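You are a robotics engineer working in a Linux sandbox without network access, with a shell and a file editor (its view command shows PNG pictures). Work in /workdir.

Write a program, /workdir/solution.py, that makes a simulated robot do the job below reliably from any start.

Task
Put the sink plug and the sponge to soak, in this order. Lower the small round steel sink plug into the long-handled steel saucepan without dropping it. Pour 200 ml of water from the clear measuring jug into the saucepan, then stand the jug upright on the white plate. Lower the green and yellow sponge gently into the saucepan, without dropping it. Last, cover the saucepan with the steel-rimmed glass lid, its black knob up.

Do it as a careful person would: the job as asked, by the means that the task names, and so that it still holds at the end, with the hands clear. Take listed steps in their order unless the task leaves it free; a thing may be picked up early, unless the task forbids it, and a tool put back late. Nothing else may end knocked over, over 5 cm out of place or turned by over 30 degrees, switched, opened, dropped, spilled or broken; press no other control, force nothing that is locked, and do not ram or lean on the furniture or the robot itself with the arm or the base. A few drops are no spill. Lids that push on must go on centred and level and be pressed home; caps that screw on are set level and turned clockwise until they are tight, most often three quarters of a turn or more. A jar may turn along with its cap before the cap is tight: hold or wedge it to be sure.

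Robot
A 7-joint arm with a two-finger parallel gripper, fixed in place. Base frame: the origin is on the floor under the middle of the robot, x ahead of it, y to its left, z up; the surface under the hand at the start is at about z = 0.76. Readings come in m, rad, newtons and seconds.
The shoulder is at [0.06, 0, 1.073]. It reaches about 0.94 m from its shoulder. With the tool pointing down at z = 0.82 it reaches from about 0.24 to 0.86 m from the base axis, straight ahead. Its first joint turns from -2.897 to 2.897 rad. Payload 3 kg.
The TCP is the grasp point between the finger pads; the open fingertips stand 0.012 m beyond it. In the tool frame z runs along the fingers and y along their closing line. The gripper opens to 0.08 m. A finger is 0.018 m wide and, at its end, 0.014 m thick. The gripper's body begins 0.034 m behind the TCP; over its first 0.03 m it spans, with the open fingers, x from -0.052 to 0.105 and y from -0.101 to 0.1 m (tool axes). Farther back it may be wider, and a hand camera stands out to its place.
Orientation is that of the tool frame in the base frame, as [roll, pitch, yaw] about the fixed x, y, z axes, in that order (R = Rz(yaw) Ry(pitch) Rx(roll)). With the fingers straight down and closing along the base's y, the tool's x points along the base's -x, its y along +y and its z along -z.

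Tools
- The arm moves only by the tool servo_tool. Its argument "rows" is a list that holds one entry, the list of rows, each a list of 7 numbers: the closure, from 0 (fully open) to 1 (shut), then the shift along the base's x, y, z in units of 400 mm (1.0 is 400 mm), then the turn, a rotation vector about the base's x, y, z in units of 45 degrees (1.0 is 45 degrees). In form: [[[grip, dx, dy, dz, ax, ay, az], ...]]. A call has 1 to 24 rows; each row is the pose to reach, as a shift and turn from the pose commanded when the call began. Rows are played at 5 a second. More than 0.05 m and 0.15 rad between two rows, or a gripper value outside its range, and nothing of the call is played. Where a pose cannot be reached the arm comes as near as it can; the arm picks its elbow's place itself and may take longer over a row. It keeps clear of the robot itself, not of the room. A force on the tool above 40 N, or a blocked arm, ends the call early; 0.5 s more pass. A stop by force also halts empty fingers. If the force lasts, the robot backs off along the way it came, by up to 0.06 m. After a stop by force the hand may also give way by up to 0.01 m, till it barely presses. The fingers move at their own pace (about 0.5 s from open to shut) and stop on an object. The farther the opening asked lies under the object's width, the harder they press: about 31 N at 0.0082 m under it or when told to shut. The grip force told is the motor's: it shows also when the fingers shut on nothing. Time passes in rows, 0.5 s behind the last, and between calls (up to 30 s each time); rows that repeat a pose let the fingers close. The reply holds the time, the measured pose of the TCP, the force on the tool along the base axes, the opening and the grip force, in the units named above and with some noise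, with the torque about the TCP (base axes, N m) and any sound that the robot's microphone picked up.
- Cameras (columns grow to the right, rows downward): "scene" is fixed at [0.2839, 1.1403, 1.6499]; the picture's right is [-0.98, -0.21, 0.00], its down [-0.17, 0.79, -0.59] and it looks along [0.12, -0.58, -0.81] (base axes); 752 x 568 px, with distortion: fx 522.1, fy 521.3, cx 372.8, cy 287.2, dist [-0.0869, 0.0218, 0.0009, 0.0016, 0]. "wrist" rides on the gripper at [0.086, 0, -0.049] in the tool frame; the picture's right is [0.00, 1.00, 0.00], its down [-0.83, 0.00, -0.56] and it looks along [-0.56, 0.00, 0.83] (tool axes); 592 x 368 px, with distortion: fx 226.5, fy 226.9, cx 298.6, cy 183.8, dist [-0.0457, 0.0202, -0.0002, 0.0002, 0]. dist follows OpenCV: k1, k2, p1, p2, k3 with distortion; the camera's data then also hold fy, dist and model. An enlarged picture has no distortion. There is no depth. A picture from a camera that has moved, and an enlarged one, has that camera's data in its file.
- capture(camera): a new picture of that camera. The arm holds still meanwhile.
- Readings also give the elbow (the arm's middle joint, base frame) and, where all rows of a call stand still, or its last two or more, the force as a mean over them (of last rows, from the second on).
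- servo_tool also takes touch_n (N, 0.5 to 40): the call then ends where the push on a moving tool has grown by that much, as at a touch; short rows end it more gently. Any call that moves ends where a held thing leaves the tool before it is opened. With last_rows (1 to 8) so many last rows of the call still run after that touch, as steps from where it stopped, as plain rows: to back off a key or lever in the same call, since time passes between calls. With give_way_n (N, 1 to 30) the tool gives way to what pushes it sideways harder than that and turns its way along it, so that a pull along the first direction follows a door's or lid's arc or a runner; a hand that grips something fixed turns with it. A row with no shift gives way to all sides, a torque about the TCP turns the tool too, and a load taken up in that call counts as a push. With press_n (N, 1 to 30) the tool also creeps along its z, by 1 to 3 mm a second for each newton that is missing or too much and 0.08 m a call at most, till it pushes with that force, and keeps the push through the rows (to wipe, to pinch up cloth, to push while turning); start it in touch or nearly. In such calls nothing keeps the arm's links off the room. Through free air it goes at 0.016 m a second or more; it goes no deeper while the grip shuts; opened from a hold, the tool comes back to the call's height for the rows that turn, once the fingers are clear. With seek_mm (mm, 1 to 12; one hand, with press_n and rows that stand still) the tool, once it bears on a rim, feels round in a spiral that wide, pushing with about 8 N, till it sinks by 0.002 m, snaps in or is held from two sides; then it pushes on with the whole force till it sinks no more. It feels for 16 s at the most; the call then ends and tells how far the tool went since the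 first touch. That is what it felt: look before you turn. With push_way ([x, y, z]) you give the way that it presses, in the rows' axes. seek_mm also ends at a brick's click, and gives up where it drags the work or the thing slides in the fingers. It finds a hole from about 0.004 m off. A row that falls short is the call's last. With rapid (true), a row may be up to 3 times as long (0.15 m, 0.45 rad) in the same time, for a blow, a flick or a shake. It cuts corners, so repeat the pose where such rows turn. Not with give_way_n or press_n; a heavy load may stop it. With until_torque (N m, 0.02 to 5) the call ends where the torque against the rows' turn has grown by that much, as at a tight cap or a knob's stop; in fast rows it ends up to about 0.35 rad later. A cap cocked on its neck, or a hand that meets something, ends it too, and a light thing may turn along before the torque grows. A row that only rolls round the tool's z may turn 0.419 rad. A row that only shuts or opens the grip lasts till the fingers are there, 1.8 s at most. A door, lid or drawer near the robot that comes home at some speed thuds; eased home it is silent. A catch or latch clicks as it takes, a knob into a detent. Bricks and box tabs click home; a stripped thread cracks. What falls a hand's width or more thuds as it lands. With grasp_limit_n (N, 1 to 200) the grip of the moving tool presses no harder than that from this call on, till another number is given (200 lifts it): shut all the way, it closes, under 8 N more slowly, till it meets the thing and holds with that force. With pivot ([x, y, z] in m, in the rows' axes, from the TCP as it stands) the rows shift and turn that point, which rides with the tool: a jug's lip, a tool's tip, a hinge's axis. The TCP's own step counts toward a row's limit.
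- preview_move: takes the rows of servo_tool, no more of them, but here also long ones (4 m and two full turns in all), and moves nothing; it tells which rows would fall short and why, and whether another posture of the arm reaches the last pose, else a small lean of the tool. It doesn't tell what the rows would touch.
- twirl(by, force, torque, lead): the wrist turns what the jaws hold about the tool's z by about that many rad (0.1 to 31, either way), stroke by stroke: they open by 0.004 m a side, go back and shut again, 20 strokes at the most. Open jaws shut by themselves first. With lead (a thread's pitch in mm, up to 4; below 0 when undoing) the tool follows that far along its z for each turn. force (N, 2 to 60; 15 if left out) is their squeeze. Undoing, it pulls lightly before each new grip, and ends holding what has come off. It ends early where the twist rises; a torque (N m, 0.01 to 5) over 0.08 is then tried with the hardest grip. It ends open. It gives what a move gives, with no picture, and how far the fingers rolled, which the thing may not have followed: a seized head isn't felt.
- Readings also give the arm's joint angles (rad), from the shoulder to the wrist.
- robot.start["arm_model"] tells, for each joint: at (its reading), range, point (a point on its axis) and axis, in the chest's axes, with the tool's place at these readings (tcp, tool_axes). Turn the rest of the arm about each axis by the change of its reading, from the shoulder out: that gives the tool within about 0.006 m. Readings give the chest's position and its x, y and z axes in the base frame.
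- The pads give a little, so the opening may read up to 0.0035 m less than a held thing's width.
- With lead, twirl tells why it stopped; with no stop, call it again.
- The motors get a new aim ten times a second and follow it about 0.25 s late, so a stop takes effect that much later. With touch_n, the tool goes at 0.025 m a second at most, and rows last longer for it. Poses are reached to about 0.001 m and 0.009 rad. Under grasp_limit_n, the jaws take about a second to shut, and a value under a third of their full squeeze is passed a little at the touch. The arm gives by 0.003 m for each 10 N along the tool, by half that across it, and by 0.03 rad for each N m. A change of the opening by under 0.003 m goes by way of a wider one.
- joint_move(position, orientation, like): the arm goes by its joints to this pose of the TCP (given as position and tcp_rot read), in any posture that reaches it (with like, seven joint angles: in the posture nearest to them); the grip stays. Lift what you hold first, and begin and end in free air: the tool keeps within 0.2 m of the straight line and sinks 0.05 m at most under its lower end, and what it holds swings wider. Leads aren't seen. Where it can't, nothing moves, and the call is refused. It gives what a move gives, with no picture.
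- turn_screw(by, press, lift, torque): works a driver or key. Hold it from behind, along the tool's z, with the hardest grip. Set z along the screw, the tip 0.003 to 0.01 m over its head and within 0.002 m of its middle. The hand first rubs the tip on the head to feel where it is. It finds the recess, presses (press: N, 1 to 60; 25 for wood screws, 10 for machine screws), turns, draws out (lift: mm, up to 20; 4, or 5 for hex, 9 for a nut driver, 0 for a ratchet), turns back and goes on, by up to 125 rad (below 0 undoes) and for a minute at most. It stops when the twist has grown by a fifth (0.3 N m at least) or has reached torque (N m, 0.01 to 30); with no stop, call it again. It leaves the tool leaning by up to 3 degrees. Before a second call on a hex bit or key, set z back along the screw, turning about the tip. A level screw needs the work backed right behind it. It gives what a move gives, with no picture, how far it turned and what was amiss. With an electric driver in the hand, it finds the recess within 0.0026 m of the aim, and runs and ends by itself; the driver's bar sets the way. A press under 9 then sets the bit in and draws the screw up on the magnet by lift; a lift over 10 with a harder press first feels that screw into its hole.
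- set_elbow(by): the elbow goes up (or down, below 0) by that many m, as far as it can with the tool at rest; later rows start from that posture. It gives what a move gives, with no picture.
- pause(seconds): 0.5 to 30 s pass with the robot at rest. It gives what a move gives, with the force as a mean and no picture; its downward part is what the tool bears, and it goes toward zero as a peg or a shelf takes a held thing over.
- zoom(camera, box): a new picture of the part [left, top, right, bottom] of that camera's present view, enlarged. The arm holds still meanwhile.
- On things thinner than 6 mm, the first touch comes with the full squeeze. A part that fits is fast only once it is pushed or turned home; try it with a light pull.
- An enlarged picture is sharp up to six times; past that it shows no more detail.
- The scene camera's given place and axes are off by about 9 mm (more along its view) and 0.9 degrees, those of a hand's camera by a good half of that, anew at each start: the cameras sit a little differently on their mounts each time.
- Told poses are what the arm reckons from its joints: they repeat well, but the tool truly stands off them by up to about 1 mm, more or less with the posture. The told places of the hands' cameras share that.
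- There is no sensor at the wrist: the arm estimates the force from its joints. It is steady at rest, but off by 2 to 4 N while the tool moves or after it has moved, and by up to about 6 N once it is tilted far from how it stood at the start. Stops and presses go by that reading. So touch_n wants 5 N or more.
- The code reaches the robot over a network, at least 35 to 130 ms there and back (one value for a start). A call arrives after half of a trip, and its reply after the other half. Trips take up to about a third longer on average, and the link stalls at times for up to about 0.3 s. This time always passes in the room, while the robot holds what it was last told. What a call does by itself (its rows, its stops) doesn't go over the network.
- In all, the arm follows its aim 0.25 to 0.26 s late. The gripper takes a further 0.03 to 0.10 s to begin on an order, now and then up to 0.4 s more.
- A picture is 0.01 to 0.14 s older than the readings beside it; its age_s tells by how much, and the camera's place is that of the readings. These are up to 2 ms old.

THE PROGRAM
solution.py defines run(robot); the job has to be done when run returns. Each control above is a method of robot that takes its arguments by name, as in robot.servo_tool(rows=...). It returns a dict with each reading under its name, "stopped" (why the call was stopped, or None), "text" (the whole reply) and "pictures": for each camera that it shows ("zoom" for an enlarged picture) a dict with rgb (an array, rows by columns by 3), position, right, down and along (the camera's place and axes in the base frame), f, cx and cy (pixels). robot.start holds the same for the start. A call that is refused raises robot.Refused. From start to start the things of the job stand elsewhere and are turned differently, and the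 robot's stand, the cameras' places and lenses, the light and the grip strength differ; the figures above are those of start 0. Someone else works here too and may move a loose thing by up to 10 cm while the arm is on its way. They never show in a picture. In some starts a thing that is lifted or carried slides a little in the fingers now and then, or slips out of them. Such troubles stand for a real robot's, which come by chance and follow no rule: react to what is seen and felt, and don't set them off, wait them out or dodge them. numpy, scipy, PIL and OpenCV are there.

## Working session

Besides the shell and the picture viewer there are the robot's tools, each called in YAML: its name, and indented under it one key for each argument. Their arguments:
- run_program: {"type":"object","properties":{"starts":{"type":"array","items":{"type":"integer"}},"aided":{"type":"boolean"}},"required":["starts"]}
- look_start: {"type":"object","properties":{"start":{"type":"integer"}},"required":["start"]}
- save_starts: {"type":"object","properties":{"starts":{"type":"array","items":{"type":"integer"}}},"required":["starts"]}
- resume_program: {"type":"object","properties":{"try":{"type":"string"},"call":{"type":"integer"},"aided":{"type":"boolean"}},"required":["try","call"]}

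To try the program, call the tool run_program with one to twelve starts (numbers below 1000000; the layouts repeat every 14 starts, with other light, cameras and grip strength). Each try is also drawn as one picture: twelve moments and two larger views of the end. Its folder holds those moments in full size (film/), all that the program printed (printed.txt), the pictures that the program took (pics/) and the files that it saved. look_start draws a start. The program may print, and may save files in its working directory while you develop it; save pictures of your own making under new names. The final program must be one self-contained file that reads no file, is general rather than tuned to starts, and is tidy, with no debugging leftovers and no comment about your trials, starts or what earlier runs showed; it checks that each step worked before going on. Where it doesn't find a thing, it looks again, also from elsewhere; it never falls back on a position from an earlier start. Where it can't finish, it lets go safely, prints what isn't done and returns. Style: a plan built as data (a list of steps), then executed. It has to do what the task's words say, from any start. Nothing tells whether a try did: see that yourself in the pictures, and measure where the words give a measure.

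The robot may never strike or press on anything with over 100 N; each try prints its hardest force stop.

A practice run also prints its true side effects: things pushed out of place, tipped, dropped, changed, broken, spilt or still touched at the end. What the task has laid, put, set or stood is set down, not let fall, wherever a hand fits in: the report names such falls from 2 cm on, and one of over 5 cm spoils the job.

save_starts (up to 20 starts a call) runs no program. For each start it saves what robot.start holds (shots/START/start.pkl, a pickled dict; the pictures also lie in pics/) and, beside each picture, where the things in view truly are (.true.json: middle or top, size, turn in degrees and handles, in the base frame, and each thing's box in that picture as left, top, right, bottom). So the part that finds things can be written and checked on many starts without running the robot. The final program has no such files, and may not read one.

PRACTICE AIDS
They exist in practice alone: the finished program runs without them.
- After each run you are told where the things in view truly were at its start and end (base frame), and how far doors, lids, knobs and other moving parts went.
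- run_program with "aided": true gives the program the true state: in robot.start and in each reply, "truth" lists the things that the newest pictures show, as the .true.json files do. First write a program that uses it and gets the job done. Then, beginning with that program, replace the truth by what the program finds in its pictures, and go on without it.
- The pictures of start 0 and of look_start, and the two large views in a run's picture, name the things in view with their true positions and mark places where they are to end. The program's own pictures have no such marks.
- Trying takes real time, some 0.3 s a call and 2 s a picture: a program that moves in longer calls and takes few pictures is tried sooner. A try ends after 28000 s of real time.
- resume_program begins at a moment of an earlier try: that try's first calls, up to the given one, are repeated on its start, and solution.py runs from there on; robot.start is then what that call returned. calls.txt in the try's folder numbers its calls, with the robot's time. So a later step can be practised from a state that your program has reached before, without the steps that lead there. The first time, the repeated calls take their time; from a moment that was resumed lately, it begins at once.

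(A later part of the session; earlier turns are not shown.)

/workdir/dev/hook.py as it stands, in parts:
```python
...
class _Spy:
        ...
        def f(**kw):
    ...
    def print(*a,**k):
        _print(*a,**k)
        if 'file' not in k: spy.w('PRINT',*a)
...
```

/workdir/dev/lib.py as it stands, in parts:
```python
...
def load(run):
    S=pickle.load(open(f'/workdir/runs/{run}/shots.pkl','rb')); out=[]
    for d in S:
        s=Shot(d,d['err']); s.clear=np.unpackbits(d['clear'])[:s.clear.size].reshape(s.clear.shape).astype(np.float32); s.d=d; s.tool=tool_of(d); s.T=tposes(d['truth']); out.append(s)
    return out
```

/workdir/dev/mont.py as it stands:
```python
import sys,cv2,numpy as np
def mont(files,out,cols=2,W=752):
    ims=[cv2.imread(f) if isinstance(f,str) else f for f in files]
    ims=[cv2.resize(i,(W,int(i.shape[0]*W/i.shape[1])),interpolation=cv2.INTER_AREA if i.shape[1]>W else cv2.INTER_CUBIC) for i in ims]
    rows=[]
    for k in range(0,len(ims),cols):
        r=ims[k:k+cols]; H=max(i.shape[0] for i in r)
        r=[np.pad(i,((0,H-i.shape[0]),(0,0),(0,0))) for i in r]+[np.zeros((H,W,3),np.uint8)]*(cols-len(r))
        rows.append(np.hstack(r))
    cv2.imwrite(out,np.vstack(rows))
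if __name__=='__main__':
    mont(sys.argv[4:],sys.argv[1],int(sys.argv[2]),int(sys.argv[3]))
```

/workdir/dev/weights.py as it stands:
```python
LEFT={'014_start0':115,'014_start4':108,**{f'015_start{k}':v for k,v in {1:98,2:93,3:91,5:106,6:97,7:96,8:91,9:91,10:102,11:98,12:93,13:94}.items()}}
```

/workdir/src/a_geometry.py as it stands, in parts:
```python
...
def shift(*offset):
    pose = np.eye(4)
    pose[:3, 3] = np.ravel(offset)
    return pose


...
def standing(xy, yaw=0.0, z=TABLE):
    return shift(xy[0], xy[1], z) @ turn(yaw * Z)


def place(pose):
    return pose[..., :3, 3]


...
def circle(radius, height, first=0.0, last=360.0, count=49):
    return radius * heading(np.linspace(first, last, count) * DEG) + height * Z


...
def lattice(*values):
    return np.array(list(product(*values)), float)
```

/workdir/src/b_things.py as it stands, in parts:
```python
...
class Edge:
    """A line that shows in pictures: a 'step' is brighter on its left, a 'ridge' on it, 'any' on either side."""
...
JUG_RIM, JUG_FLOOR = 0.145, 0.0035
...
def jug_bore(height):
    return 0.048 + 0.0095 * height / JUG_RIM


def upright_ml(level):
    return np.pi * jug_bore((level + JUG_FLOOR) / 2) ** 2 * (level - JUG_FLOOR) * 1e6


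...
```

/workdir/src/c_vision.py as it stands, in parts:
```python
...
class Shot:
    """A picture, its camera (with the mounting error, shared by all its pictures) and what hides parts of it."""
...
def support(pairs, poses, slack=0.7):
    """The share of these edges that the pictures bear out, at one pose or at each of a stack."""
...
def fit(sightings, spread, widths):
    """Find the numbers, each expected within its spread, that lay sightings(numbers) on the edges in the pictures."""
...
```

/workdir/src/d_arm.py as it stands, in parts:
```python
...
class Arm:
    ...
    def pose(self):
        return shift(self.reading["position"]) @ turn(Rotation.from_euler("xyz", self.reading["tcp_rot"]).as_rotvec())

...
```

```bash
cd /workdir && cat > dev/t21.py <<'E'
from lib import *
from weights import LEFT
K=pickle.load(open('/workdir/dev/levels.pkl','rb'))
def shot(d):
    s=Shot(d,d['err']); s.clear=np.unpackbits(d['clear'])[:s.clear.size].reshape(s.clear.shape).astype(np.float32); s.d=d; return s
def rl(shot,jug,span=55,c=0.2,lo=0.025,far=False,refine=True):
    x,y,_=shot.picture["position"]-place(jug)
    facing=standing(place(jug),np.arctan2(y,x),jug[2,3])
    FOOT=[Edge(circle(*ring,-span,span,21),contrast=c) for ring in((0.05,0.0005),(0.0482,JUG_FLOOR))]
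    poses=np.array([facing@shift(*o,0) for o in lattice(*[np.arange(-0.003,0.003,0.0002)]*2)])
    feet=support(product([shot],FOOT),poses,0.0); pose=poses[feet.argmax()]
    levels=np.arange(lo,0.07,0.0002)
    def top(l): return [Edge(circle(jug_bore(l),l,span,-span,21),contrast=c)]+[Edge(circle(jug_bore(l),l,180-span,180+span,21),'any',contrast=c)]*far
    tops=[support(product([shot],top(l)),pose,0.0) for l in levels]; l=levels[np.argmax(tops)]
    if refine:
        n=fit(lambda n:product([shot],FOOT+top(l+n[2]),[pose@shift(n[0],n[1],0)]),np.full(3,0.005),(3,2)); l+=n[2]
    return upright_ml(l),min(feet.max(),max(tops))
SS={r:[shot(d) for d in L] for r,L in K.items()}
if __name__=='__main__':
  for kw in (dict(refine=False),dict(),dict(c=0.1),dict(c=0.4,refine=False),dict(far=True),dict(span=40),dict(span=65)):
    R=np.array([[rl(s,s.d['where']['jug'],**kw) for s in L[:7]] for L in SS.values()])
    ok=R[...,1]>0.55*np.percentile(R[...,1],80)
    print(kw,*[f"{s.d['cam'][0]}{s.d['note'][0]} n{ok[:,k].sum()} {np.median(R[ok[:,k],k,0]):.0f}±{R[ok[:,k],k,0].std():.1f}" for k,s in enumerate(SS['014_start0'][:7])])
    if not kw:
        for r,row in zip(SS,R): print('   ',r,*['%.0f(%.2f)'%tuple(v) for v in row])
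E
python dev/t21.py
```

```text
{'refine': False} sf n9 311±2.0 wh n8 312±1.6 sh n10 312±2.6 wc n9 308±3.4 sc n10 311±3.5 wg n2 314±0.0 sg n10 311±2.5
{} sf n9 310±2.1 wh n8 312±3.1 sh n10 310±1.8 wc n9 310±1.7 sc n10 310±2.0 wg n2 312±0.1 sg n10 311±1.6
    014_start0 311(0.79) 319(0.49) 311(0.75) 313(0.70) 311(0.75) 312(0.65) 311(0.75)
    014_start4 312(0.78) 309(0.52) 312(0.82) 307(0.64) 312(0.83) 310(0.43) 311(0.82)
    015_start1 307(0.44) 317(0.42) 308(0.48) 398(0.06) 307(0.61) 302(0.15) 313(0.52)
    015_start2 311(0.86) 319(0.28) 311(0.86) 309(0.46) 311(0.86) 328(0.18) 311(0.87)
    015_start3 310(0.85) 310(0.69) 310(0.83) 312(0.35) 310(0.82) 311(0.40) 310(0.80)
    015_start5 310(0.29) 318(0.24) 310(0.30) 302(0.20) 310(0.29) 335(0.16) 311(0.30)
    015_start6 315(0.55) 315(0.35) 314(0.57) 308(0.55) 315(0.56) 337(0.14) 315(0.55)
    015_start7 309(0.54) 309(0.48) 309(0.54) 310(0.49) 309(0.55) 335(0.17) 309(0.55)
    015_start8 310(0.84) 313(0.54) 310(0.85) 308(0.23) 310(0.85) 273(0.13) 310(0.85)
    015_start9 315(0.37) 311(0.57) 315(0.34) 309(0.54) 315(0.31) 312(0.19) 314(0.33)
    015_start10 309(0.85) 312(0.50) 309(0.86) 311(0.78) 310(0.84) 312(0.74) 310(0.84)
    015_start11 320(0.33) 314(0.46) 318(0.32) 311(0.49) 319(0.35) 335(0.17) 322(0.31)
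    015_start12 309(0.38) 315(0.41) 309(0.44) 315(0.10) 309(0.44) 496(0.12) 311(0.54)
    015_start13 271(0.06) 317(0.39) 262(0.08) 312(0.46) 264(0.09) 295(0.24) 277(0.07)
{'c': 0.1} sf n10 311±5.1 wh n8 312±1.7 sh n11 311±4.2 wc n9 309±1.7 sc n10 310±3.0 wg n2 312±0.1 sg n11 311±2.6
{'c': 0.4, 'refine': False} sf n10 311±3.0 wh n6 314±3.6 sh n10 311±2.8 wc n7 309±2.6 sc n10 311±2.9 wg n4 313±1.8 sg n10 312±2.7
{'far': True} sf n11 312±3.9 wh n14 312±1.9 sh n12 312±3.8 wc n9 306±4.3 sc n12 312±4.0 wg n3 311±3.9 sg n11 312±3.7
{'span': 40} sf n8 310±1.5 wh n10 311±2.9 sh n8 310±1.5 wc n7 309±1.8 sc n9 310±2.0 wg n4 311±1.0 sg n10 310±1.6
{'span': 65} sf n9 310±2.0 wh n2 312±1.1 sh n10 310±2.0 wc n7 310±2.0 sc n10 310±2.0 wg n2 312±0.2 sg n10 311±1.8
```

```bash
cd /workdir && wc -l src/*.py dev/*.py && cat src/a_geometry.py src/b_things.py
```

```text
    93 src/a_geometry.py
   169 src/b_things.py
   250 src/c_vision.py
   160 src/d_arm.py
   146 src/e_eyes.py
   324 src/f_job.py
    66 dev/base.py
    37 dev/e1.py
    54 dev/e2.py
    60 dev/e3.py
    18 dev/e4.py
    47 dev/e5.py
    31 dev/e6.py
    27 dev/g1.py
    17 dev/g2.py
    36 dev/g3.py
     9 dev/g4.py
    41 dev/geo.py
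    75 dev/hook.py
    23 dev/kin.py
    49 dev/lib.py
    12 dev/mont.py
    10 dev/scales.py
    11 dev/sh.py
     9 dev/t1.py
    29 dev/t10.py
    16 dev/t11.py
    12 dev/t12.py
    10 dev/t13.py
    11 dev/t14.py
    16 dev/t15.py
    17 dev/t16.py
     8 dev/t17.py
    13 dev/t18.py
     4 dev/t19.py
    19 dev/t2.py
    13 dev/t20.py
    25 dev/t21.py
     6 dev/t3.py
    38 dev/t4.py
    26 dev/t5.py
    46 dev/t6.py
    21 dev/t7.py
    12 dev/t8.py
     9 dev/t9.py
     8 dev/v.py
    16 dev/water.py
    34 dev/weigh.py
     1 dev/weights.py
  2184 total
"""Soak the plug and the sponge: plug into the saucepan, 200 ml of water, jug onto the plate, sponge in, lid on.

Poses are 4 x 4 matrices in the base frame; lengths are in metres and angles in radians.
"""
from dataclasses import dataclass
from functools import cached_property
from itertools import chain, islice, product
from typing import Callable, NamedTuple

import cv2
import numpy as np
from scipy.ndimage import map_coordinates, maximum_filter
from scipy.optimize import brentq, least_squares
from scipy.spatial.transform import Rotation

TABLE = 0.76
DEG = np.pi / 180
X, Y, Z = np.eye(3)


# ---------------------------------------------------------------- geometry

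def shift(*offset):
    pose = np.eye(4)
    pose[:3, 3] = np.ravel(offset)
    return pose


def turn(vector):
    pose = np.eye(4)
    pose[:3, :3] = cv2.Rodrigues(np.asarray(vector, float))[0]
    return pose


def rotvec(rotation):
    return Rotation.from_matrix(rotation).as_rotvec()


def standing(xy, yaw=0.0, z=TABLE):
    return shift(xy[0], xy[1], z) @ turn(yaw * Z)


def place(pose):
    return pose[..., :3, 3]


def yaw_of(pose):
    return np.arctan2(pose[1, 0], pose[0, 0])


def tilt_of(pose):
    return np.arccos(min(pose[2, 2], 1))


def heading(angle):
    return np.stack([np.cos(angle), np.sin(angle), np.zeros_like(angle)], -1)


def carry(pose, points):
    """Points of a body in the base frame, for one pose or a stack of poses."""
    return points @ np.swapaxes(pose[..., :3, :3], -1, -2) + pose[..., None, :3, 3]


def gap(first, second):
    """The distance and the angle between two poses."""
    return (np.linalg.norm(place(first) - place(second)),
            np.linalg.norm(rotvec(first[:3, :3].T @ second[:3, :3])))


def apart(first, second):
    """The distance between two poses as seen from above."""
    return np.hypot(*(place(first) - place(second))[:2])


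def blend(first, second, share):
    pose = first @ turn(share * rotvec(first[:3, :3].T @ second[:3, :3]))
    return shift(share * (place(second) - place(first))) @ pose


def circle(radius, height, first=0.0, last=360.0, count=49):
    return radius * heading(np.linspace(first, last, count) * DEG) + height * Z


def polyline(corners, pieces):
    corners = np.array(corners, float)
    length = np.r_[0, np.cumsum(np.linalg.norm(np.diff(corners, axis=0), axis=1))]
    return np.stack([np.interp(np.linspace(0, length[-1], pieces + 1), length, column) for column in corners.T], -1)


def lattice(*values):
    return np.array(list(product(*values)), float)


# ---------------------------------------------------------------- the things, each in its own frame
# The origin is the middle of the foot; x points to the handle, or along the sponge.

@dataclass
class Edge:
    """A line that shows in pictures: a 'step' is brighter on its left, a 'ridge' on it, 'any' on either side."""
    points: np.ndarray
    kind: str = "step"
    channel: str = "light"
    contrast: float = 0.3


@dataclass
class Shape:
    """How a thing looks."""
    radius: float
    height: float
    sure: float  # the quality from which a sighting counts
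    rings: list = ()  # edges that look the same from all sides
    marks: list = ()  # edges that show how the thing is turned
    patches: list = ()  # coloured rings: colour, inner and outer radius, height
    clear: bool = False

    @property
    def edges(self):
        return [*self.rings, *self.marks]


def faint(points, kind="any"):
    return Edge(points, kind, contrast=0.1)


def both_sides(corners, pieces):
    left = polyline(corners, pieces)
    return left[::-1], left * [1, -1, 1]


def jug_rim(first, last, count):
    """A part of the jug's rim, which bulges to a spout opposite the handle."""
    angles = np.linspace(first, last, count)
    radius = 0.0589 + 0.0116 * np.exp(-((angles - 180) / 17.5) ** 2)
    return circle(radius[:, None], JUG_RIM, first, last, count)


PAN_RIM, PAN_FLOOR, LID_SEAT, PLATE_WELL = 0.0927, 0.005, 0.086, 0.006
JUG_RIM, JUG_FLOOR = 0.145, 0.0035
JUG_LIP = np.array([-0.071, 0.0, JUG_RIM])
JUG_HANDLE = [(0.062, 0.011, 0.135), (0.082, 0.011, 0.135), (0.097, 0.011, 0.12), (0.097, 0.011, 0.09)]
JUG_FOOT = [faint(circle(*ring, -60, 60, 21), "step") for ring in ((0.05, 0.0005), (0.0482, JUG_FLOOR))]
CLINGING_ML = 16  # what the spout and surface tension hold back in a tilted jug
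SPONGE = np.array([0.0475, 0.0325, 0.032])

SHAPES = {
    "saucepan": Shape(
        0.09, PAN_RIM, 0.62, [Edge(circle(0.0893, PAN_RIM))],
        [Edge(side) for side in both_sides([(0.12, 0.009, 0.085), (0.235, 0.012, 0.094)], 12)],
        [("steel", 0.0, 0.08, PAN_RIM)]),
    "plate": Shape(
        0.095, 0.02, 0.7, [Edge(circle(0.0947, 0.02))], patches=[("white", 0.04, 0.088, 0.02)]),
    "lid": Shape(
        0.09, 0.058, 0.62, [Edge(circle(0.0894, 0.01)), Edge(circle(0.08, 0.01)[::-1])],
        patches=[("dark", 0.0, 0.017, 0.055)]),
    "plug": Shape(
        0.034, 0.027, 0.75, [Edge(circle(0.0335, 0.004, count=25))], patches=[("steel", 0.012, 0.03, 0.005)]),
    "sponge": Shape(
        0.056, 0.032, 0.6,
        marks=[Edge(polyline(SPONGE * [(1, 1, 1), (-1, 1, 1), (-1, -1, 1), (1, -1, 1), (1, 1, 1)], 44),
                    channel="green", contrast=0.15)],
        patches=[("green", 0.0, 0.042, 0.032)]),
    "jug": Shape(
        0.06, JUG_RIM, 0.5, [faint(circle(0.0589, JUG_RIM), "ridge"), faint(circle(0.0511, JUG_FLOOR))],
        [faint(jug_rim(155, 205, 13), "ridge"), *map(faint, both_sides(JUG_HANDLE, 7))],
        [("clear", 0.0, 0.05, 0.07)], clear=True),
    "jar": Shape(
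        0.052, 0.141, 0.6, [Edge(circle(0.0466, 0.141), channel="yellow")], patches=[("yellow", 0.0, 0.046, 0.14)]),
    "grinder": Shape(
        0.068, 0.147, 0.7, [Edge(circle(0.066, 0.147))], patches=[("cream", 0.0, 0.055, 0.147)]),
}

# The same things against steel or china instead of the dark table.
PLACED = {
    "plug": Shape(0.034, 0.027, 0.55, [Edge(circle(*ring, count=25), "any", contrast=0.2)
                                       for ring in ((0.0333, 0.004), (0.0095, 0.024))]),
    "jug": Shape(0.06, JUG_RIM, 0.45, [faint(circle(0.0589, JUG_RIM), "ridge"), faint(circle(0.0485, JUG_FLOOR))]),
    "sponge": Shape(0.056, 0.032, 0.5, patches=[("green", 0.0, 0.03, 0.032)]),
    "lid": Shape(0.09, 0.058, 0.48, [Edge(circle(0.0894, 0.01)), Edge(circle(0.021, 0.051, count=25)[::-1])],
                 patches=[("dark", 0.0, 0.017, 0.055)]),
}

# What each camera sees of a thing in the hand.
HELD = {
    "jug": {"wrist": [faint(points) for points in (
                circle(0.05, 0.001, -70, 70, 21), *both_sides([(0.0165, 0.0479, 0.01), (0.0198, 0.0539, 0.105)], 12),
                carry(shift(0.096, 0, 0.039) @ turn(90 * DEG * Y), circle(0.011, 0.0, -80, 80, 9)))],
            "scene": [faint(jug_rim(0, 360, 73), "ridge"), faint(circle(0.05, 0.002))]},
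    "lid": dict.fromkeys(("wrist", "scene"), [faint(circle(0.0902, 0.0097)), faint(circle(0.0792, 0.0102))]),
}


def bulk(name):
    """Points all over a thing."""
    shape = SHAPES[name]
    if name == "sponge":
        return SPONGE * lattice((-1, 0, 1), (-1, 1), (0, 1))
    if name == "jug":
        return np.concatenate([jug_rim(0, 360, 25), *(circle(0.05 + 0.07 * z, z, count=25) for z in (0, 0.05, 0.1))])
    if name in ("lid", "plug"):
        return np.r_[circle(shape.radius, 0, count=25), circle(shape.radius / 4, shape.height, count=9)]
    return np.r_[circle(shape.radius, 0, count=25), circle(shape.radius, shape.height, count=25)]


def posts(name, pose):
    """Upright cylinders (x, y, top, radius) that together enclose a thing."""
    shape = SHAPES[name]
    whole = (0, 0, shape.height, shape.radius)
    parts = np.array({
        "saucepan": [whole, *((x, 0, 0.097, 0.016) for x in np.arange(0.1, 0.26, 0.02))],
        "jug": [whole, (-0.05, 0, JUG_RIM, 0.022), (0.07, 0, 0.138, 0.014), (0.09, 0, 0.138, 0.014)],
        "lid": [(0, 0, 0.02, 0.09), (0, 0, 0.035, 0.06), (0, 0, shape.height, 0.02)],
        "sponge": [(x, 0, shape.height, 0.038) for x in (-0.02, 0.02)]}.get(name, [whole]))
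    return np.column_stack([carry(pose, parts[:, :3]), parts[:, 3]])


def jug_bore(height):
    return 0.048 + 0.0095 * height / JUG_RIM


def upright_ml(level):
    return np.pi * jug_bore((level + JUG_FLOOR) / 2) ** 2 * (level - JUG_FLOOR) * 1e6


def waterline(tilt, height=JUG_FLOOR):
    """The x at which the water's surface crosses this height in a jug that has stopped pouring at this tilt."""
    return (JUG_RIM - height) / np.tan(tilt) - 0.065


def tilted_ml(tilt):
    """What stays in the jug at this tilt."""
    heights = np.linspace(JUG_FLOOR, JUG_RIM, 200)
    share = np.clip(waterline(tilt, heights) / jug_bore(heights), -1, 1)
    areas = jug_bore(heights) ** 2 * (np.arccos(-share) + share * np.sqrt(1 - share ** 2))
    return areas.mean() * (JUG_RIM - JUG_FLOOR) * 1e6 + CLINGING_ML


def tilt_leaving(ml):
    return brentq(lambda tilt: tilted_ml(tilt) - max(ml, CLINGING_ML + 1), 5 * DEG, 89 * DEG)


CAMERA, CAMERA_DIP = np.array([0.086, 0, -0.049]), 55.8 * DEG
HAND = np.r_[lattice((-0.018, 0.018), np.linspace(-0.095, 0.095, 11), (-0.034,)),
             lattice((-0.03, 0.03), np.linspace(-0.101, 0.101, 11), (-0.05, -0.1)),
             lattice((-0.052,), (-0.017, 0.017), (-0.045, -0.082))]
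HAND_CAMERA = np.array([(x, y, z) for x, z in ((0.095, -0.051), (0.11, -0.072), (0.076, -0.065), (0.04, -0.12))
                        for y in (-0.018, 0, 0.018)])


def finger(opening, side):
    """The corners of one finger, in the tool's frame."""
    tip, knuckle = lattice((-0.01, 0.01), (0, 0.015), (0.011,)), lattice((-0.012, 0.012), (0, 0.027), (-0.024, -0.04))
    return (np.r_[tip, knuckle] + opening / 2 * Y) * [1, side, 1]


def pad_edges(opening):
    """Where the dark pads meet the light fingers, in the tool's frame."""
    borders = ([(0.0113, 0.0081, -0.0038), (0.0113, 0.0081, 0.0062)],
               [(-0.0065, 0.0069, -0.0073), (0.0053, 0.0068, -0.0073)])
    return [Edge(side) for border in borders for side in both_sides(border + opening / 2 * Y, 5)]
```

```bash
cd /workdir && cat src/c_vision.py src/d_arm.py
```

```text
# ---------------------------------------------------------------- pictures

BLOOM = 0.28  # pixels by which bright things look larger than they are


class Shot:
    """A picture, its camera (with the mounting error, shared by all its pictures) and what hides parts of it."""

    def __init__(self, picture, error):
        self.picture, self.error = picture, error
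        self.rgb = cv2.GaussianBlur(picture["rgb"].astype(np.float32), (0, 0), 0.8) + 8
        red, green, blue = np.moveaxis(self.rgb, -1, 0)
        self.channels = {"light": (green + blue) / 2, "green": green - red, "yellow": green - blue}
        self.brightness = cv2.GaussianBlur(self.channels["light"], (0, 0), 2.5)
        self.clear = np.ones(red.shape, np.float32)
        self.axes = np.column_stack([picture["right"], picture["down"], picture["along"]])

    def project(self, points):
        picture = self.picture
        local = ((points - picture["position"]) @ self.axes - self.error[:3]) @ turn(self.error[3:])[:3, :3]
        depth = np.maximum(local[..., 2], 0.005)
        x, y = np.clip(local[..., 0] / depth, -3, 3), np.clip(local[..., 1] / depth, -3, 3)
        k1, k2, p1, p2, _ = picture.get("dist", np.zeros(5))
        r2 = x * x + y * y
        swell = 1 + k1 * r2 + k2 * r2 * r2
        x, y = (x * swell + 2 * p1 * x * y + p2 * (r2 + 2 * x * x),
                y * swell + 2 * p2 * x * y + p1 * (r2 + 2 * y * y))
        return np.stack([picture["cx"] + picture["f"] * x, picture["cy"] + picture.get("fy", picture["f"]) * y], -1)

    def hide(self, points):
        cv2.fillConvexPoly(self.clear, cv2.convexHull(np.round(self.project(points)).astype(np.int32)), 0)

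    @cached_property
    def colours(self):
        """How well each pixel has each colour, from 0 to 1; brightness counts against the brown table."""
        red, green, blue = np.moveaxis(np.log(self.rgb), -1, 0)
        light, green, yellow = np.log(self.channels["light"]), green - red, green - blue
        brown = (green < -0.12) & (yellow < 0.3)
        light -= np.median(light[brown]) if brown.mean() > 0.03 else np.percentile(light, 10)
        grey = np.clip(2 - 6 * np.hypot(green, yellow), 0, 1)
        measures = {"steel": grey * (light - 0.1) / 0.5, "white": grey * (light - 0.7) / 0.7,
                    "clear": grey * np.minimum(light + 0.1, 2.0 - light) / 0.3, "dark": (1.1 - light) / 0.5,
                    "cream": np.minimum((light - 0.5) / 0.5, (0.4 - yellow) / 0.1),
                    "green": np.minimum(green - 0.15, yellow + 0.05) / 0.15,
                    "yellow": np.minimum(yellow - 0.4, green + 0.45) / 0.2}
        return {name: np.clip(measure, 0, 1) for name, measure in measures.items()}

    def response(self, edge, pose, offsets):
        """Contrast across each piece of an edge at these pixel offsets, with its places, normals and visibility."""
        ends = self.project(carry(pose, edge.points))
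        middle, along = (ends[..., 1:, :] + ends[..., :-1, :]) / 2, np.diff(ends, axis=-2)
        normal = along[..., ::-1] * [-1, 1] / (np.linalg.norm(along, axis=-1, keepdims=True) + 1e-9)

        def across(extra):
            at = middle[..., None, :] + (offsets + extra)[:, None] * normal[..., None, :]
            return np.mean([sample(self.channels[edge.channel], at + share * along[..., None, :])
                            for share in (-0.375, -0.125, 0.125, 0.375)], 0)

        if edge.kind == "ridge":
            contrast = 2 * across(0.0) - across(-2.5) - across(2.5)
        else:
            contrast = across(-1.2) - across(1.2)
        contrast /= edge.contrast * sample(self.brightness, middle)[..., None]
        seen = sample(self.clear, middle, "constant") > 0.99
        return abs(contrast) if edge.kind == "any" else contrast, middle, normal, seen


def sample(image, pixels, mode="nearest"):
    return map_coordinates(image, [pixels[..., 1], pixels[..., 0]], order=1, mode=mode)


def support(pairs, poses, slack=0.7):
    """The share of these edges that the pictures bear out, at one pose or at each of a stack."""
    found = visible = pieces = 0
    for shot, edge in pairs:
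        contrast, _, _, seen = shot.response(edge, poses, np.array([-slack, 0, slack]))
        strength = contrast.max(-1)
        found = found + (np.tanh(strength) / (1 + (strength / 8) ** 4) * seen).sum(-1)
        visible, pieces = visible + seen.sum(-1), pieces + seen.shape[-1]
    return found / np.maximum(visible, 0.3 * pieces)


def likeness(shot, shape, grid):
    """For each place of a square grid on the table: the evidence that the thing stands there, and its weight."""
    cell = grid[0, 1, 0] - grid[0, 0, 0]
    span = np.arange(-round(0.1 / cell), round(0.1 / cell) + 1) * cell
    spoke = span + 1j * span[:, None]
    radius, outward = abs(spoke), np.exp(1j * np.angle(spoke))

    def from_above(height, *images):
        pixels = shot.project(grid + height * Z).astype(np.float32)
        return [cv2.remap(image, pixels, None, cv2.INTER_LINEAR) for image in (shot.clear, *images)]

    def gather(image, kernel):
        return cv2.filter2D(image.astype(np.float32), -1, kernel.astype(np.float32), borderType=cv2.BORDER_CONSTANT)

    evidence, weight = [], []
    for ring in shape.rings:
        clear, image, brightness = from_above(ring.points[0, 2], shot.channels[ring.channel], shot.brightness)
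        dy, dx = np.gradient(cv2.GaussianBlur(image, (0, 0), 0.8))
        if ring.kind == "any":
            field, wanted = (dx + 1j * dy) ** 2 / (np.hypot(dx, dy) + 1e-6), outward ** 2
        elif ring.kind == "ridge":
            (dxy, dxx), dyy = np.gradient(dx), np.gradient(dy, axis=0)
            field, wanted = dyy - dxx - 2j * dxy, outward ** 2
        else:
            field, wanted = -dx - 1j * dy, outward * np.sign(ring.points[1, 1])
        field = field / np.hypot(abs(field), 0.25 * ring.contrast * (brightness + 1)) * clear
        band = np.exp(-((radius - np.hypot(*ring.points[0, :2])) / cell) ** 2)
        band /= band.sum()
        evidence.append(sum(gather(part(field ** power), band * part(wanted ** power)) / 2
                            for part in (np.real, np.imag) for power in (1, 3)))
        weight.append(gather(clear, band))
    for colour, inner, outer, height in shape.patches:
        clear, image = from_above(height, shot.colours[colour])
        band = (radius >= inner) & (radius <= outer)
        evidence.append(gather(image * clear, 0.5 * band / band.sum()))
        weight.append(gather(clear, 0.5 * band / band.sum()))
    whole = len(shape.rings) + 0.5 * len(shape.patches)
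    return sum(evidence) / whole, sum(weight) / whole


def candidates(shots, shape, around, reach, count=6):
    """The likeliest places for a thing within reach of a point."""
    span = np.arange(-reach - 0.1, reach + 0.1, 0.002)
    grid = around + np.stack([*np.meshgrid(span, span), np.zeros((len(span), len(span)))], -1)
    evidence, weight = np.sum([likeness(shot, shape, grid) for shot in shots], 0)
    score = evidence / np.maximum(weight, 0.3 + 0.3 * len(shots)) * (np.hypot(span, span[:, None]) < reach)
    peaks = (score == maximum_filter(score, 15)) & (score > max(0.1, 0.6 * score.max()))
    return grid[peaks][np.argsort(-score[peaks])[:count]]


def trace(shot, edge, pose, width):
    """Where the pieces of an edge really show, within width pixels of where the pose puts them."""
    offsets = np.arange(-width, width + 0.01, 0.5)
    contrast, middle, normal, seen = shot.response(edge, pose, offsets)
    best = (contrast * (1 - 0.4 * (offsets / width) ** 2)).argmax(1)
    inner = np.clip(best, 1, len(offsets) - 2)
    before, peak, after = (contrast[np.arange(len(best)), inner + step] for step in (-1, 0, 1))
    offset = offsets[inner] + np.clip((after - before) / np.maximum(2 * peak - before - after, 1e-6), -2, 2) / 4
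    weight = seen * (best == inner) * np.clip(2 * peak - 0.5, 0, 1)
    return middle + offset[:, None] * normal, normal * weight[:, None]


def miss(shot, edge, pose, pixels, normal):
    """By how many pixels the pieces of an edge lie beside their traced places."""
    ends = shot.project(carry(pose, edge.points))
    return (((ends[1:] + ends[:-1]) / 2 - pixels) * normal).sum(1)


def fit(sightings, spread, widths):
    """Find the numbers, each expected within its spread, that lay sightings(numbers) on the edges in the pictures."""
    numbers = np.zeros(len(spread))
    for width in widths:
        traced = [trace(shot, edge, pose, width) for shot, edge, pose in sightings(numbers)]

        def misses(values):
            return np.concatenate([values / spread, *(miss(*seen, *at) for seen, at in zip(sightings(values), traced))])

        numbers = least_squares(misses, numbers, x_scale=spread, loss="soft_l1", f_scale=0.5, max_nfev=12).x
    return numbers


def settle(shots, edges, pose, widths=(5, 3, 2)):
    """Slide and turn an upright thing until its edges lie on those in the pictures."""
    def moved(numbers):
        return pose @ standing(numbers, numbers[2], 0.0)

    return moved(fit(lambda numbers: product(shots, edges, [moved(numbers)]),
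                     np.array([0.01, 0.01, 0.05]), widths))


def silhouette(shot, shape, pose):
    points = np.concatenate([ring.points for ring in shape.rings])
    hull = cv2.convexHull(shot.project(carry(pose, points)).astype(np.float32), clockwise=True, returnPoints=False)
    return faint(polyline(points[[*hull[:, 0], hull[0, 0]]], 60), "step")


def quality(shots, shape, pose):
    """From 0 to 1: how well the pictures show all features of a thing at this pose."""
    features = [*([ring] for ring in shape.rings), shape.marks]
    scores = [support(product(shots, edges), pose) for edges in features if edges]
    for colour, inner, outer, height in shape.patches:
        points = carry(pose, np.concatenate([circle(radius, height) for radius in np.linspace(inner, outer, 5)[1:]]))
        seen = np.array([sample(shot.clear, shot.project(points), "constant") for shot in shots])
        found = np.array([sample(shot.colours[colour], shot.project(points)) for shot in shots])
        scores.append(((found * seen).sum() + 4) / (seen.sum() + 10))
    if shape.clear:
        scores.append(support([(shot, silhouette(shot, shape, pose)) for shot in shots], pose))
    return (np.mean(scores) + min(scores)) / 2


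def search(shots, shape, around, reach, trust=0.0):
    """The pose within reach of a given one at which the pictures show a thing, or None.

    Trust counts in favour of the given pose itself.
    """
    best, score = None, shape.sure
    options = [(settle(shots, shape.edges, around), trust)] if trust else []
    for spot in candidates(shots, shape, place(around), reach):
        pose = settle(shots, shape.rings, shift(spot))
        if shape.marks:
            turned = np.array([pose @ turn(yaw * DEG * Z) for yaw in np.arange(0, 360, 1.5)])
            pose = settle(shots, shape.edges, turned[support(product(shots, shape.marks), turned, 1.5).argmax()])
        options.append((pose, 0.0))
    for pose, bonus in options:
        if (merit := quality(shots, shape, pose) + bonus) > score:
            best, score = pose, merit
    return best


def read_level(shot, jug):
    """The millilitres in the standing jug, from its floor up to the water's edge, and how clearly both show."""
    x, y, _ = shot.picture["position"] - place(jug)
    facing = standing(place(jug), np.arctan2(y, x), jug[2, 3])
    poses = np.array([facing @ shift(*offset, 0) for offset in lattice(*[np.arange(-0.003, 0.003, 0.0002)] * 2)])
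    feet = support(product([shot], JUG_FOOT), poses, 0.0)
    levels = np.arange(0.025, 0.12, 0.0002)
    tops = [support([(shot, faint(circle(jug_bore(level), level)))], poses[feet.argmax()], 0.0) for level in levels]
    return upright_ml(levels[np.argmax(tops)]), min(feet.max(), max(tops))


def calibrate(errors, views, pads):
    """Correct the cameras' mounting errors till all views of things and of the finger pads agree.

    A view is (shot, name, the pose seen in it), a pad is (shot, edge, the tool's pose). Gives the things' poses.
    """
    first = {name: pose for _, name, pose in views}
    traced = [(shot, edge, pose, None, *trace(shot, edge, pose, 50)) for shot, edge, pose in pads]
    for shot, name, pose in views:
        pose = standing(place(pose), yaw_of(first[name]))
        traced += [(shot, ring, first[name], name, *trace(shot, ring, pose, 3)) for ring in SHAPES[name].rings]
    spread = np.r_[np.repeat([0.004, 0.007, 0.008, 0.012], 3), 0.05, [0.1] * 2 * len(first)]

    def adopt(values):
        errors["wrist"][:], errors["scene"][:] = values[:6], values[6:12]
        return dict(zip(first, (shift(*move, 0) for move in values[13:].reshape(-1, 2))))

    def misses(values):
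        moves, parts = adopt(values), [values / spread]
        for shot, edge, pose, name, pixels, normal in traced:
            bloom = (BLOOM + values[12] * (shot.error is errors["wrist"])) * np.linalg.norm(normal, axis=1)
            parts.append(miss(shot, edge, moves[name] @ pose if name else pose, pixels, normal) + bloom)
        return np.concatenate(parts)

    numbers = least_squares(misses, np.zeros(len(spread)), x_scale=spread, loss="soft_l1").x
    numbers = least_squares(misses, numbers, x_scale=spread, loss="cauchy", f_scale=0.7).x
    return {name: move @ first[name] for name, move in adopt(numbers).items()}


# ---------------------------------------------------------------- the arm

HOVER = TABLE + 0.24  # from here up the empty hand may move freely
CARRY = TABLE + 0.165  # the underside of a carried thing passes over all that stands on the table
GENTLY = {"speed": 0.13, "spin": 0.45}


class Setback(Exception):
    """A step did not go as planned."""


def pointing(yaw=0.0, lean=0.0):
    """The tool pointing down with its camera on the side of this yaw, and leaning over to that side."""
    return turn(yaw * Z) @ turn(lean * Y) @ turn(np.pi * X)


def at_height(pose, z):
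    return shift(0, 0, z - pose[2, 3]) @ pose


class Chain:
    """The arm's kinematics, for many postures at once."""

    def __init__(self, start):
        model, chest = start["arm_model"], np.array(start["chest position"])
        self.rest, self.tcp = np.array(model["at"]), model["tcp"] + chest
        self.points, self.axes = model["point"] + chest, np.array(model["axis"])
        self.tool = Rotation.from_matrix(np.transpose(model["tool_axes"])).as_matrix()
        self.low, self.high = (np.array(model["range"]) + [0.06, -0.06]).T
        self.low[3] = 0.68  # short of the stretched elbow

    def forward(self, joints):
        """The tool's places and axes, and those of the joints."""
        rotation, offset, points, axes = np.tile(np.eye(3), (len(joints), 1, 1)), 0, [], []
        for point, axis, angles in zip(self.points, self.axes, (joints - self.rest).T):
            points.append(rotation @ point + offset)
            axes.append(rotation @ axis)
            rotation = rotation @ Rotation.from_rotvec(angles[:, None] * axis).as_matrix()
            offset = points[-1] - rotation @ point
        return rotation @ self.tcp + offset, rotation @ self.tool, np.stack(points, 1), np.stack(axes, 1)

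    def bearing(self, points):
        away = points - self.points[0]
        return np.arctan2(away[..., 1], away[..., 0])

    def twist(self, poses):
        """How far the hand is turned against the arm, counted within the last joint's range."""
        angle = np.arctan2(poses[..., 1, 1], poses[..., 0, 1]) - np.pi / 2 - self.bearing(place(poses))
        return (angle + 125 * DEG) % (2 * np.pi) - 125 * DEG

    def solve(self, poses):
        """Elbow-up postures for these poses, and by how much each falls short."""
        joints = np.tile([0, 0.3, 0, 1.8, 0, 1.0, 0], (len(poses), 1))
        joints[:, 0], joints[:, 6] = self.bearing(place(poses)), -self.twist(poses)
        for _ in range(30):
            joints = np.clip(joints, self.low, self.high)
            tcp, rotation, points, axes = self.forward(joints)
            error = np.c_[place(poses) - tcp, 0.3 * rotvec(poses[:, :3, :3] @ rotation.swapaxes(1, 2))]
            jacobian = np.concatenate([np.cross(axes, tcp[:, None] - points), 0.3 * axes], 2)
            ease = np.tile([1, 1, 0.3, 1, 1, 1, 1], (len(poses), 1))[..., None]
            for _ in range(2):
                moving = jacobian * ease
                step = (ease * moving @ np.linalg.solve(moving.swapaxes(1, 2) @ moving + 1e-4 * np.eye(6),
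                                                        error[..., None]))[..., 0]
                ease[(joints <= self.low) & (step < 0) | (joints >= self.high) & (step > 0)] = 0
            joints = joints + step / np.maximum(1, abs(step).max(1, keepdims=True) / 0.3)
        return np.clip(joints, self.low, self.high), np.linalg.norm(error, axis=1)

    def strain(self, poses):
        """0 for an easy pose, about 1 for one at a joint's limit, and far more for one out of reach."""
        joints, short = self.solve(poses.reshape(-1, 4, 4))
        room = np.minimum(joints - self.low, self.high - joints).min(1)
        return (np.clip(1 - room / 0.35, 0, 1) + 1000 * short).reshape(poses.shape[:-2])


class Arm:
    """Moves of the tool, each reckoned from where the tool was last measured."""

    def __init__(self, robot):
        self.robot, self.reading, self.chain = robot, robot.start, Chain(robot.start)
        self.opening = 0.08

    @property
    def pose(self):
        return shift(self.reading["position"]) @ turn(Rotation.from_euler("xyz", self.reading["tcp_rot"]).as_rotvec())

    @property
    def width(self):
        return self.reading["grip_width"]

    def play(self, poses, **options):
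        """Pass through these poses, five a second; give the reason if the move was stopped."""
        here = self.pose
        rows = [[1 - self.opening / 0.08, *(place(pose) - place(here)) / 0.4,
                 *rotvec(pose[:3, :3] @ here[:3, :3].T) / (45 * DEG)] for pose in poses]
        self.reading = self.robot.servo_tool(rows=[np.array(rows).tolist()], **options)
        return self.reading["stopped"]

    def glide(self, *goals, speed=0.22, spin=0.7, touch=None):
        """Ease through these poses at no more than this speed and spin; tell whether a touch ended the move."""
        path = [self.pose, *goals]
        seconds = np.cumsum([0, *(max(np.divide(gap(*leg), (speed, spin))) + 1e-6 for leg in zip(path, goals))])
        calls = int(seconds[-1] // 3) + 1
        ticks = np.linspace(0, 1, int(7.5 * seconds[-1] / calls) + 3)[1:]
        for call in range(calls):
            shares = np.interp((call + ticks ** 2 * (3 - 2 * ticks)) / calls * seconds[-1], seconds, range(len(path)))
            legs = np.minimum(shares.astype(int), len(goals) - 1)
            stop = self.play([blend(path[leg], path[leg + 1], share - leg) for leg, share in zip(legs, shares)],
                             **({"touch_n": touch} if touch else {}))
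            if stop and touch and "left the tool" not in stop:
                return True
            if stop:
                raise Setback(stop)
        distance, angle = gap(self.pose, goals[-1])
        if distance > 0.008 or angle > 0.06:
            raise Setback("the arm did not reach its goal")
        return False

    def swing(self, goal, **pace):
        """Glide to a pose, turning the hand the way round that the last joint allows."""
        here, twist, bearing = self.pose, self.chain.twist, self.chain.bearing
        angle = twist(goal) + bearing(place(goal)) - twist(here) - bearing(place(here))

        def turned(pose, by):
            return shift(place(pose)) @ turn(by * Z) @ shift(-place(pose)) @ pose

        self.glide(blend(turned(here, angle / 2), turned(goal, -angle / 2), 0.5), goal, **pace)

    def jump(self, goal):
        """Take the empty hand to a pose in free air, in a fresh elbow-up posture."""
        try:
            self.reading = self.robot.joint_move(
                position=place(goal).tolist(), like=self.chain.solve(goal[None])[0][0].tolist(),
                orientation=Rotation.from_matrix(goal[:3, :3]).as_euler("xyz").tolist())
        except self.robot.Refused:
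            self.swing(goal)
        if self.reading["stopped"]:
            raise Setback(self.reading["stopped"])

    def rise(self, height=HOVER):
        if self.pose[2, 3] < height - 0.005:
            self.glide(at_height(self.pose, height), **GENTLY)

    def pause(self, seconds):
        self.reading = self.robot.pause(seconds=seconds)

    def jaws(self, opening):
        self.opening = opening
        self.play([self.pose] * 3)

    def outline(self):
        """Clouds of points, each round one part of the arm."""
        joints = self.chain.forward(np.array([self.reading["joint angles"]]))[2][0]
        spine = [joints[0] - 0.33 * Z, *joints[[0, 2, 3, 5]], *carry(self.pose, np.outer([-0.24, -0.15], Z))]
        ball = lattice(*[(-1, -0.4, 0.4, 1)] * 3)
        ball *= 0.065 / np.linalg.norm(ball, axis=1, keepdims=True)
        return [carry(self.pose, HAND), carry(self.pose, HAND_CAMERA),
                *(np.r_[ball + first, ball + second] for first, second in zip(spine, spine[1:]))]
```

```bash
cd /workdir && cat src/e_eyes.py
```

```text
# ---------------------------------------------------------------- what the robot knows of the table

CAMERAS = ("wrist", "scene")


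class Eyes:
    """Takes pictures and keeps track of where the things stand and how one sits in the hand."""

    def __init__(self, robot, arm):
        self.robot, self.arm = robot, arm
        self.errors = {camera: np.zeros(6) for camera in CAMERAS}
        self.where, self.held, self.seat = {}, None, None
        self.first = {camera: self.prepare(camera, robot.start["pictures"][camera]) for camera in CAMERAS}
        self.first_pose = arm.pose
        scene = self.first["scene"].picture
        self.focus = standing(scene["position"] + scene["along"] * (TABLE - scene["position"][2]) / scene["along"][2])

    def prepare(self, camera, picture, target=None):
        """A shot in which all is marked that may hide the target."""
        shot, tool = Shot(picture, self.errors[camera]), self.arm.pose
        hiding = [carry(tool, finger(self.arm.width, side)) for side in (1, -1)]
        if camera == "scene":
            hiding += self.arm.outline()
        if self.held == "lid" and target != "lid":
            rim = carry(tool @ self.seat, np.stack([circle(0.074, 0.0), circle(0.074, 0.012), circle(0.094, 0.01)], 1))
            hiding += [np.r_[first, second] for first, second in zip(rim, rim[1:])]
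        elif self.held not in (None, "jug", target):
            hiding.append(carry(tool @ self.seat, bulk(self.held)))
        if target in self.where:
            distance = {name: apart(pose, shift(picture["position"])) for name, pose in self.where.items()}
            hiding += [carry(self.where[name], bulk(name)) for name in ("saucepan", "jar", "grinder")
                       if distance.get(name, np.inf) < distance[target] - 0.07]
        for points in hiding:
            shot.hide(points)
        return shot

    def capture(self, camera, target=None):
        return self.prepare(camera, self.robot.capture(camera=camera)["pictures"][camera], target)

    def pose_of(self, name):
        return self.arm.pose @ self.seat if name == self.held else self.where[name]

    def zoom(self, camera, *names):
        """An enlarged picture of these things."""
        back = self.first_pose @ np.linalg.inv(self.arm.pose) if camera == "wrist" else np.eye(4)
        points = np.concatenate([carry(back @ self.pose_of(name), bulk(name)) for name in names])
        pixels = self.first[camera].project(points)
        size, margin = np.flip(self.first[camera].clear.shape), 0.15 * np.ptp(pixels, axis=0).max()
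        low = np.clip(pixels.min(0) - margin, 0, size - 60)
        box = np.r_[low, np.clip(pixels.max(0) + margin, low + 60, size)].astype(int).tolist()
        return self.prepare(camera, self.robot.zoom(camera=camera, box=box)["pictures"]["zoom"], self.held)

    def tour(self, focus):
        """Take the hand from one view of this place to the next; a full hand only makes way for the cameras."""
        arm, bearing = self.arm, self.arm.chain.bearing(place(focus))
        arm.rise()
        if self.held:
            start = arm.pose
            for side in (180, 110, -110):
                arm.glide(shift(0.13 * heading(bearing + side * DEG) + 0.06 * Z) @ start, **GENTLY)
                yield
            return
        for facing, dip, *offset in (0, 65, -0.22, 0), (-60, 68, -0.14, 0.22), (80, 68, -0.08, -0.24), (150, 85, -0.1, 0):
            pose = (standing(place(focus), bearing) @ shift(*offset, 0.5)
                    @ pointing((facing + 180) * DEG, CAMERA_DIP - dip * DEG) @ shift(-CAMERA))
            while arm.chain.strain(pose) > 2 and np.hypot(*place(pose)[:2]) > 0.5:
                pose = shift(-0.05 * heading(arm.chain.bearing(place(pose)))) @ pose
            while np.hypot(*place(pose)[:2]) < 0.33:
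                pose = shift(0.05 * heading(bearing)) @ pose
            arm.jump(pose)
            yield

    def survey(self):
        """Look over the table from three sides, bring the cameras into agreement and find the things."""
        shots, pads, views = list(self.first.values()), [], []
        for shot in shots[::-1]:
            if self.spot("saucepan", [shot], self.focus, 0.65):
                self.focus = self.where.pop("saucepan")
                break
        for _ in islice(self.tour(self.focus), 3):
            shots.append(self.capture("wrist"))
            pads += product([Shot(shots[-1].picture, self.errors["wrist"])], pad_edges(self.arm.width), [self.arm.pose])
        for name in ("saucepan", "plate", "lid", "plug", "jar", "grinder"):
            found = [(shot, name, search([shot], SHAPES[name], self.focus, 0.6)) for shot in shots]
            found = [view for view in found if view[2] is not None]
            agreeing = ([view for view in found if apart(view[2], pose) < 0.06] for *_, pose in found)
            views += max(agreeing, key=len, default=[])
        calibrate(self.errors, views, pads)
        for name in SHAPES:
            self.spot(name, shots, self.focus, 0.6)

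    def spot(self, name, shots, around, reach, trust=0.0, shapes=SHAPES):
        """Note where these pictures show a thing; tell whether they do."""
        pose = search(shots, shapes[name], around, reach, trust)
        if pose is not None:
            self.where[name] = pose
        return pose is not None

    def glance(self, name, trust):
        """Look from here whether a thing is still about where it was."""
        shots = [self.capture(camera, name) for camera in CAMERAS]
        return any(self.spot(name, some, self.where[name], 0.14, trust) for some in (shots, shots[:1], shots[1:]))

    def find(self, name, trust=0.05):
        """Look for a thing from here, then from elsewhere."""
        if name in self.where and self.glance(name, trust):
            return self.where[name]
        around = standing(place(self.where.get(name, self.focus)))
        for _ in self.tour(around):
            shots = [self.capture(camera) for camera in CAMERAS]
            if any(self.spot(name, shots, around, reach) for reach in (0.2, 0.6)):
                return self.where[name]
        raise Setback(f"the {name} is not to be seen")

    def find_placed(self, name, target, height):
        """Look whether a thing rests at this height on its target, about where it was let go."""
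        expected = at_height(self.where[name], height)
        return any(self.spot(name, [self.zoom("wrist", name, target)], expected, 0.06, 0.05, PLACED)
                   for _ in chain([None], self.tour(expected)))

    def sight_held(self):
        """Measure how the jug or the lid now sits in the fingers."""
        tool = self.arm.pose
        pairs = [pair for camera, edges in HELD[self.held].items()
                 for pair in product([self.zoom(camera, self.held)], edges)]
        swung = np.array([turn(angle * DEG * Y) @ self.seat for angle in np.arange(-12, 12, 0.25)])
        seat = swung[support(pairs, tool @ swung, 2.0).argmax()]

        def moved(numbers):
            return shift(numbers[:3]) @ turn(numbers[3:]) @ seat

        seat = moved(fit(lambda numbers: [(*pair, tool @ moved(numbers)) for pair in pairs],
                         np.array([0.0001, 0.0001, 0.00002, 0.02, 0.04, 0.02]), (10, 5, 3)))
        if support(pairs, tool @ seat) > 0.45:
            self.seat = seat

    def read_tilt(self):
        """The tilt of the pouring jug as the waterline on its floor shows it, else as it sits in the hand."""
        pose = self.pose_of("jug")
        shot, tilts = self.zoom("wrist", "jug"), tilt_of(pose) + np.arange(-4, 4, 0.05) * DEG
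        line = faint(polyline([(0, -0.04, JUG_FLOOR), (0, 0.04, JUG_FLOOR)], 16), "step")
        contrast = shot.response(line, np.array([pose @ shift(waterline(tilt) * X) for tilt in tilts]), np.zeros(1))[0]
        scores = np.median(contrast[..., 0], axis=1)
        return tilts[scores.argmax()] if scores.max() > 0.4 else tilt_of(pose)
```

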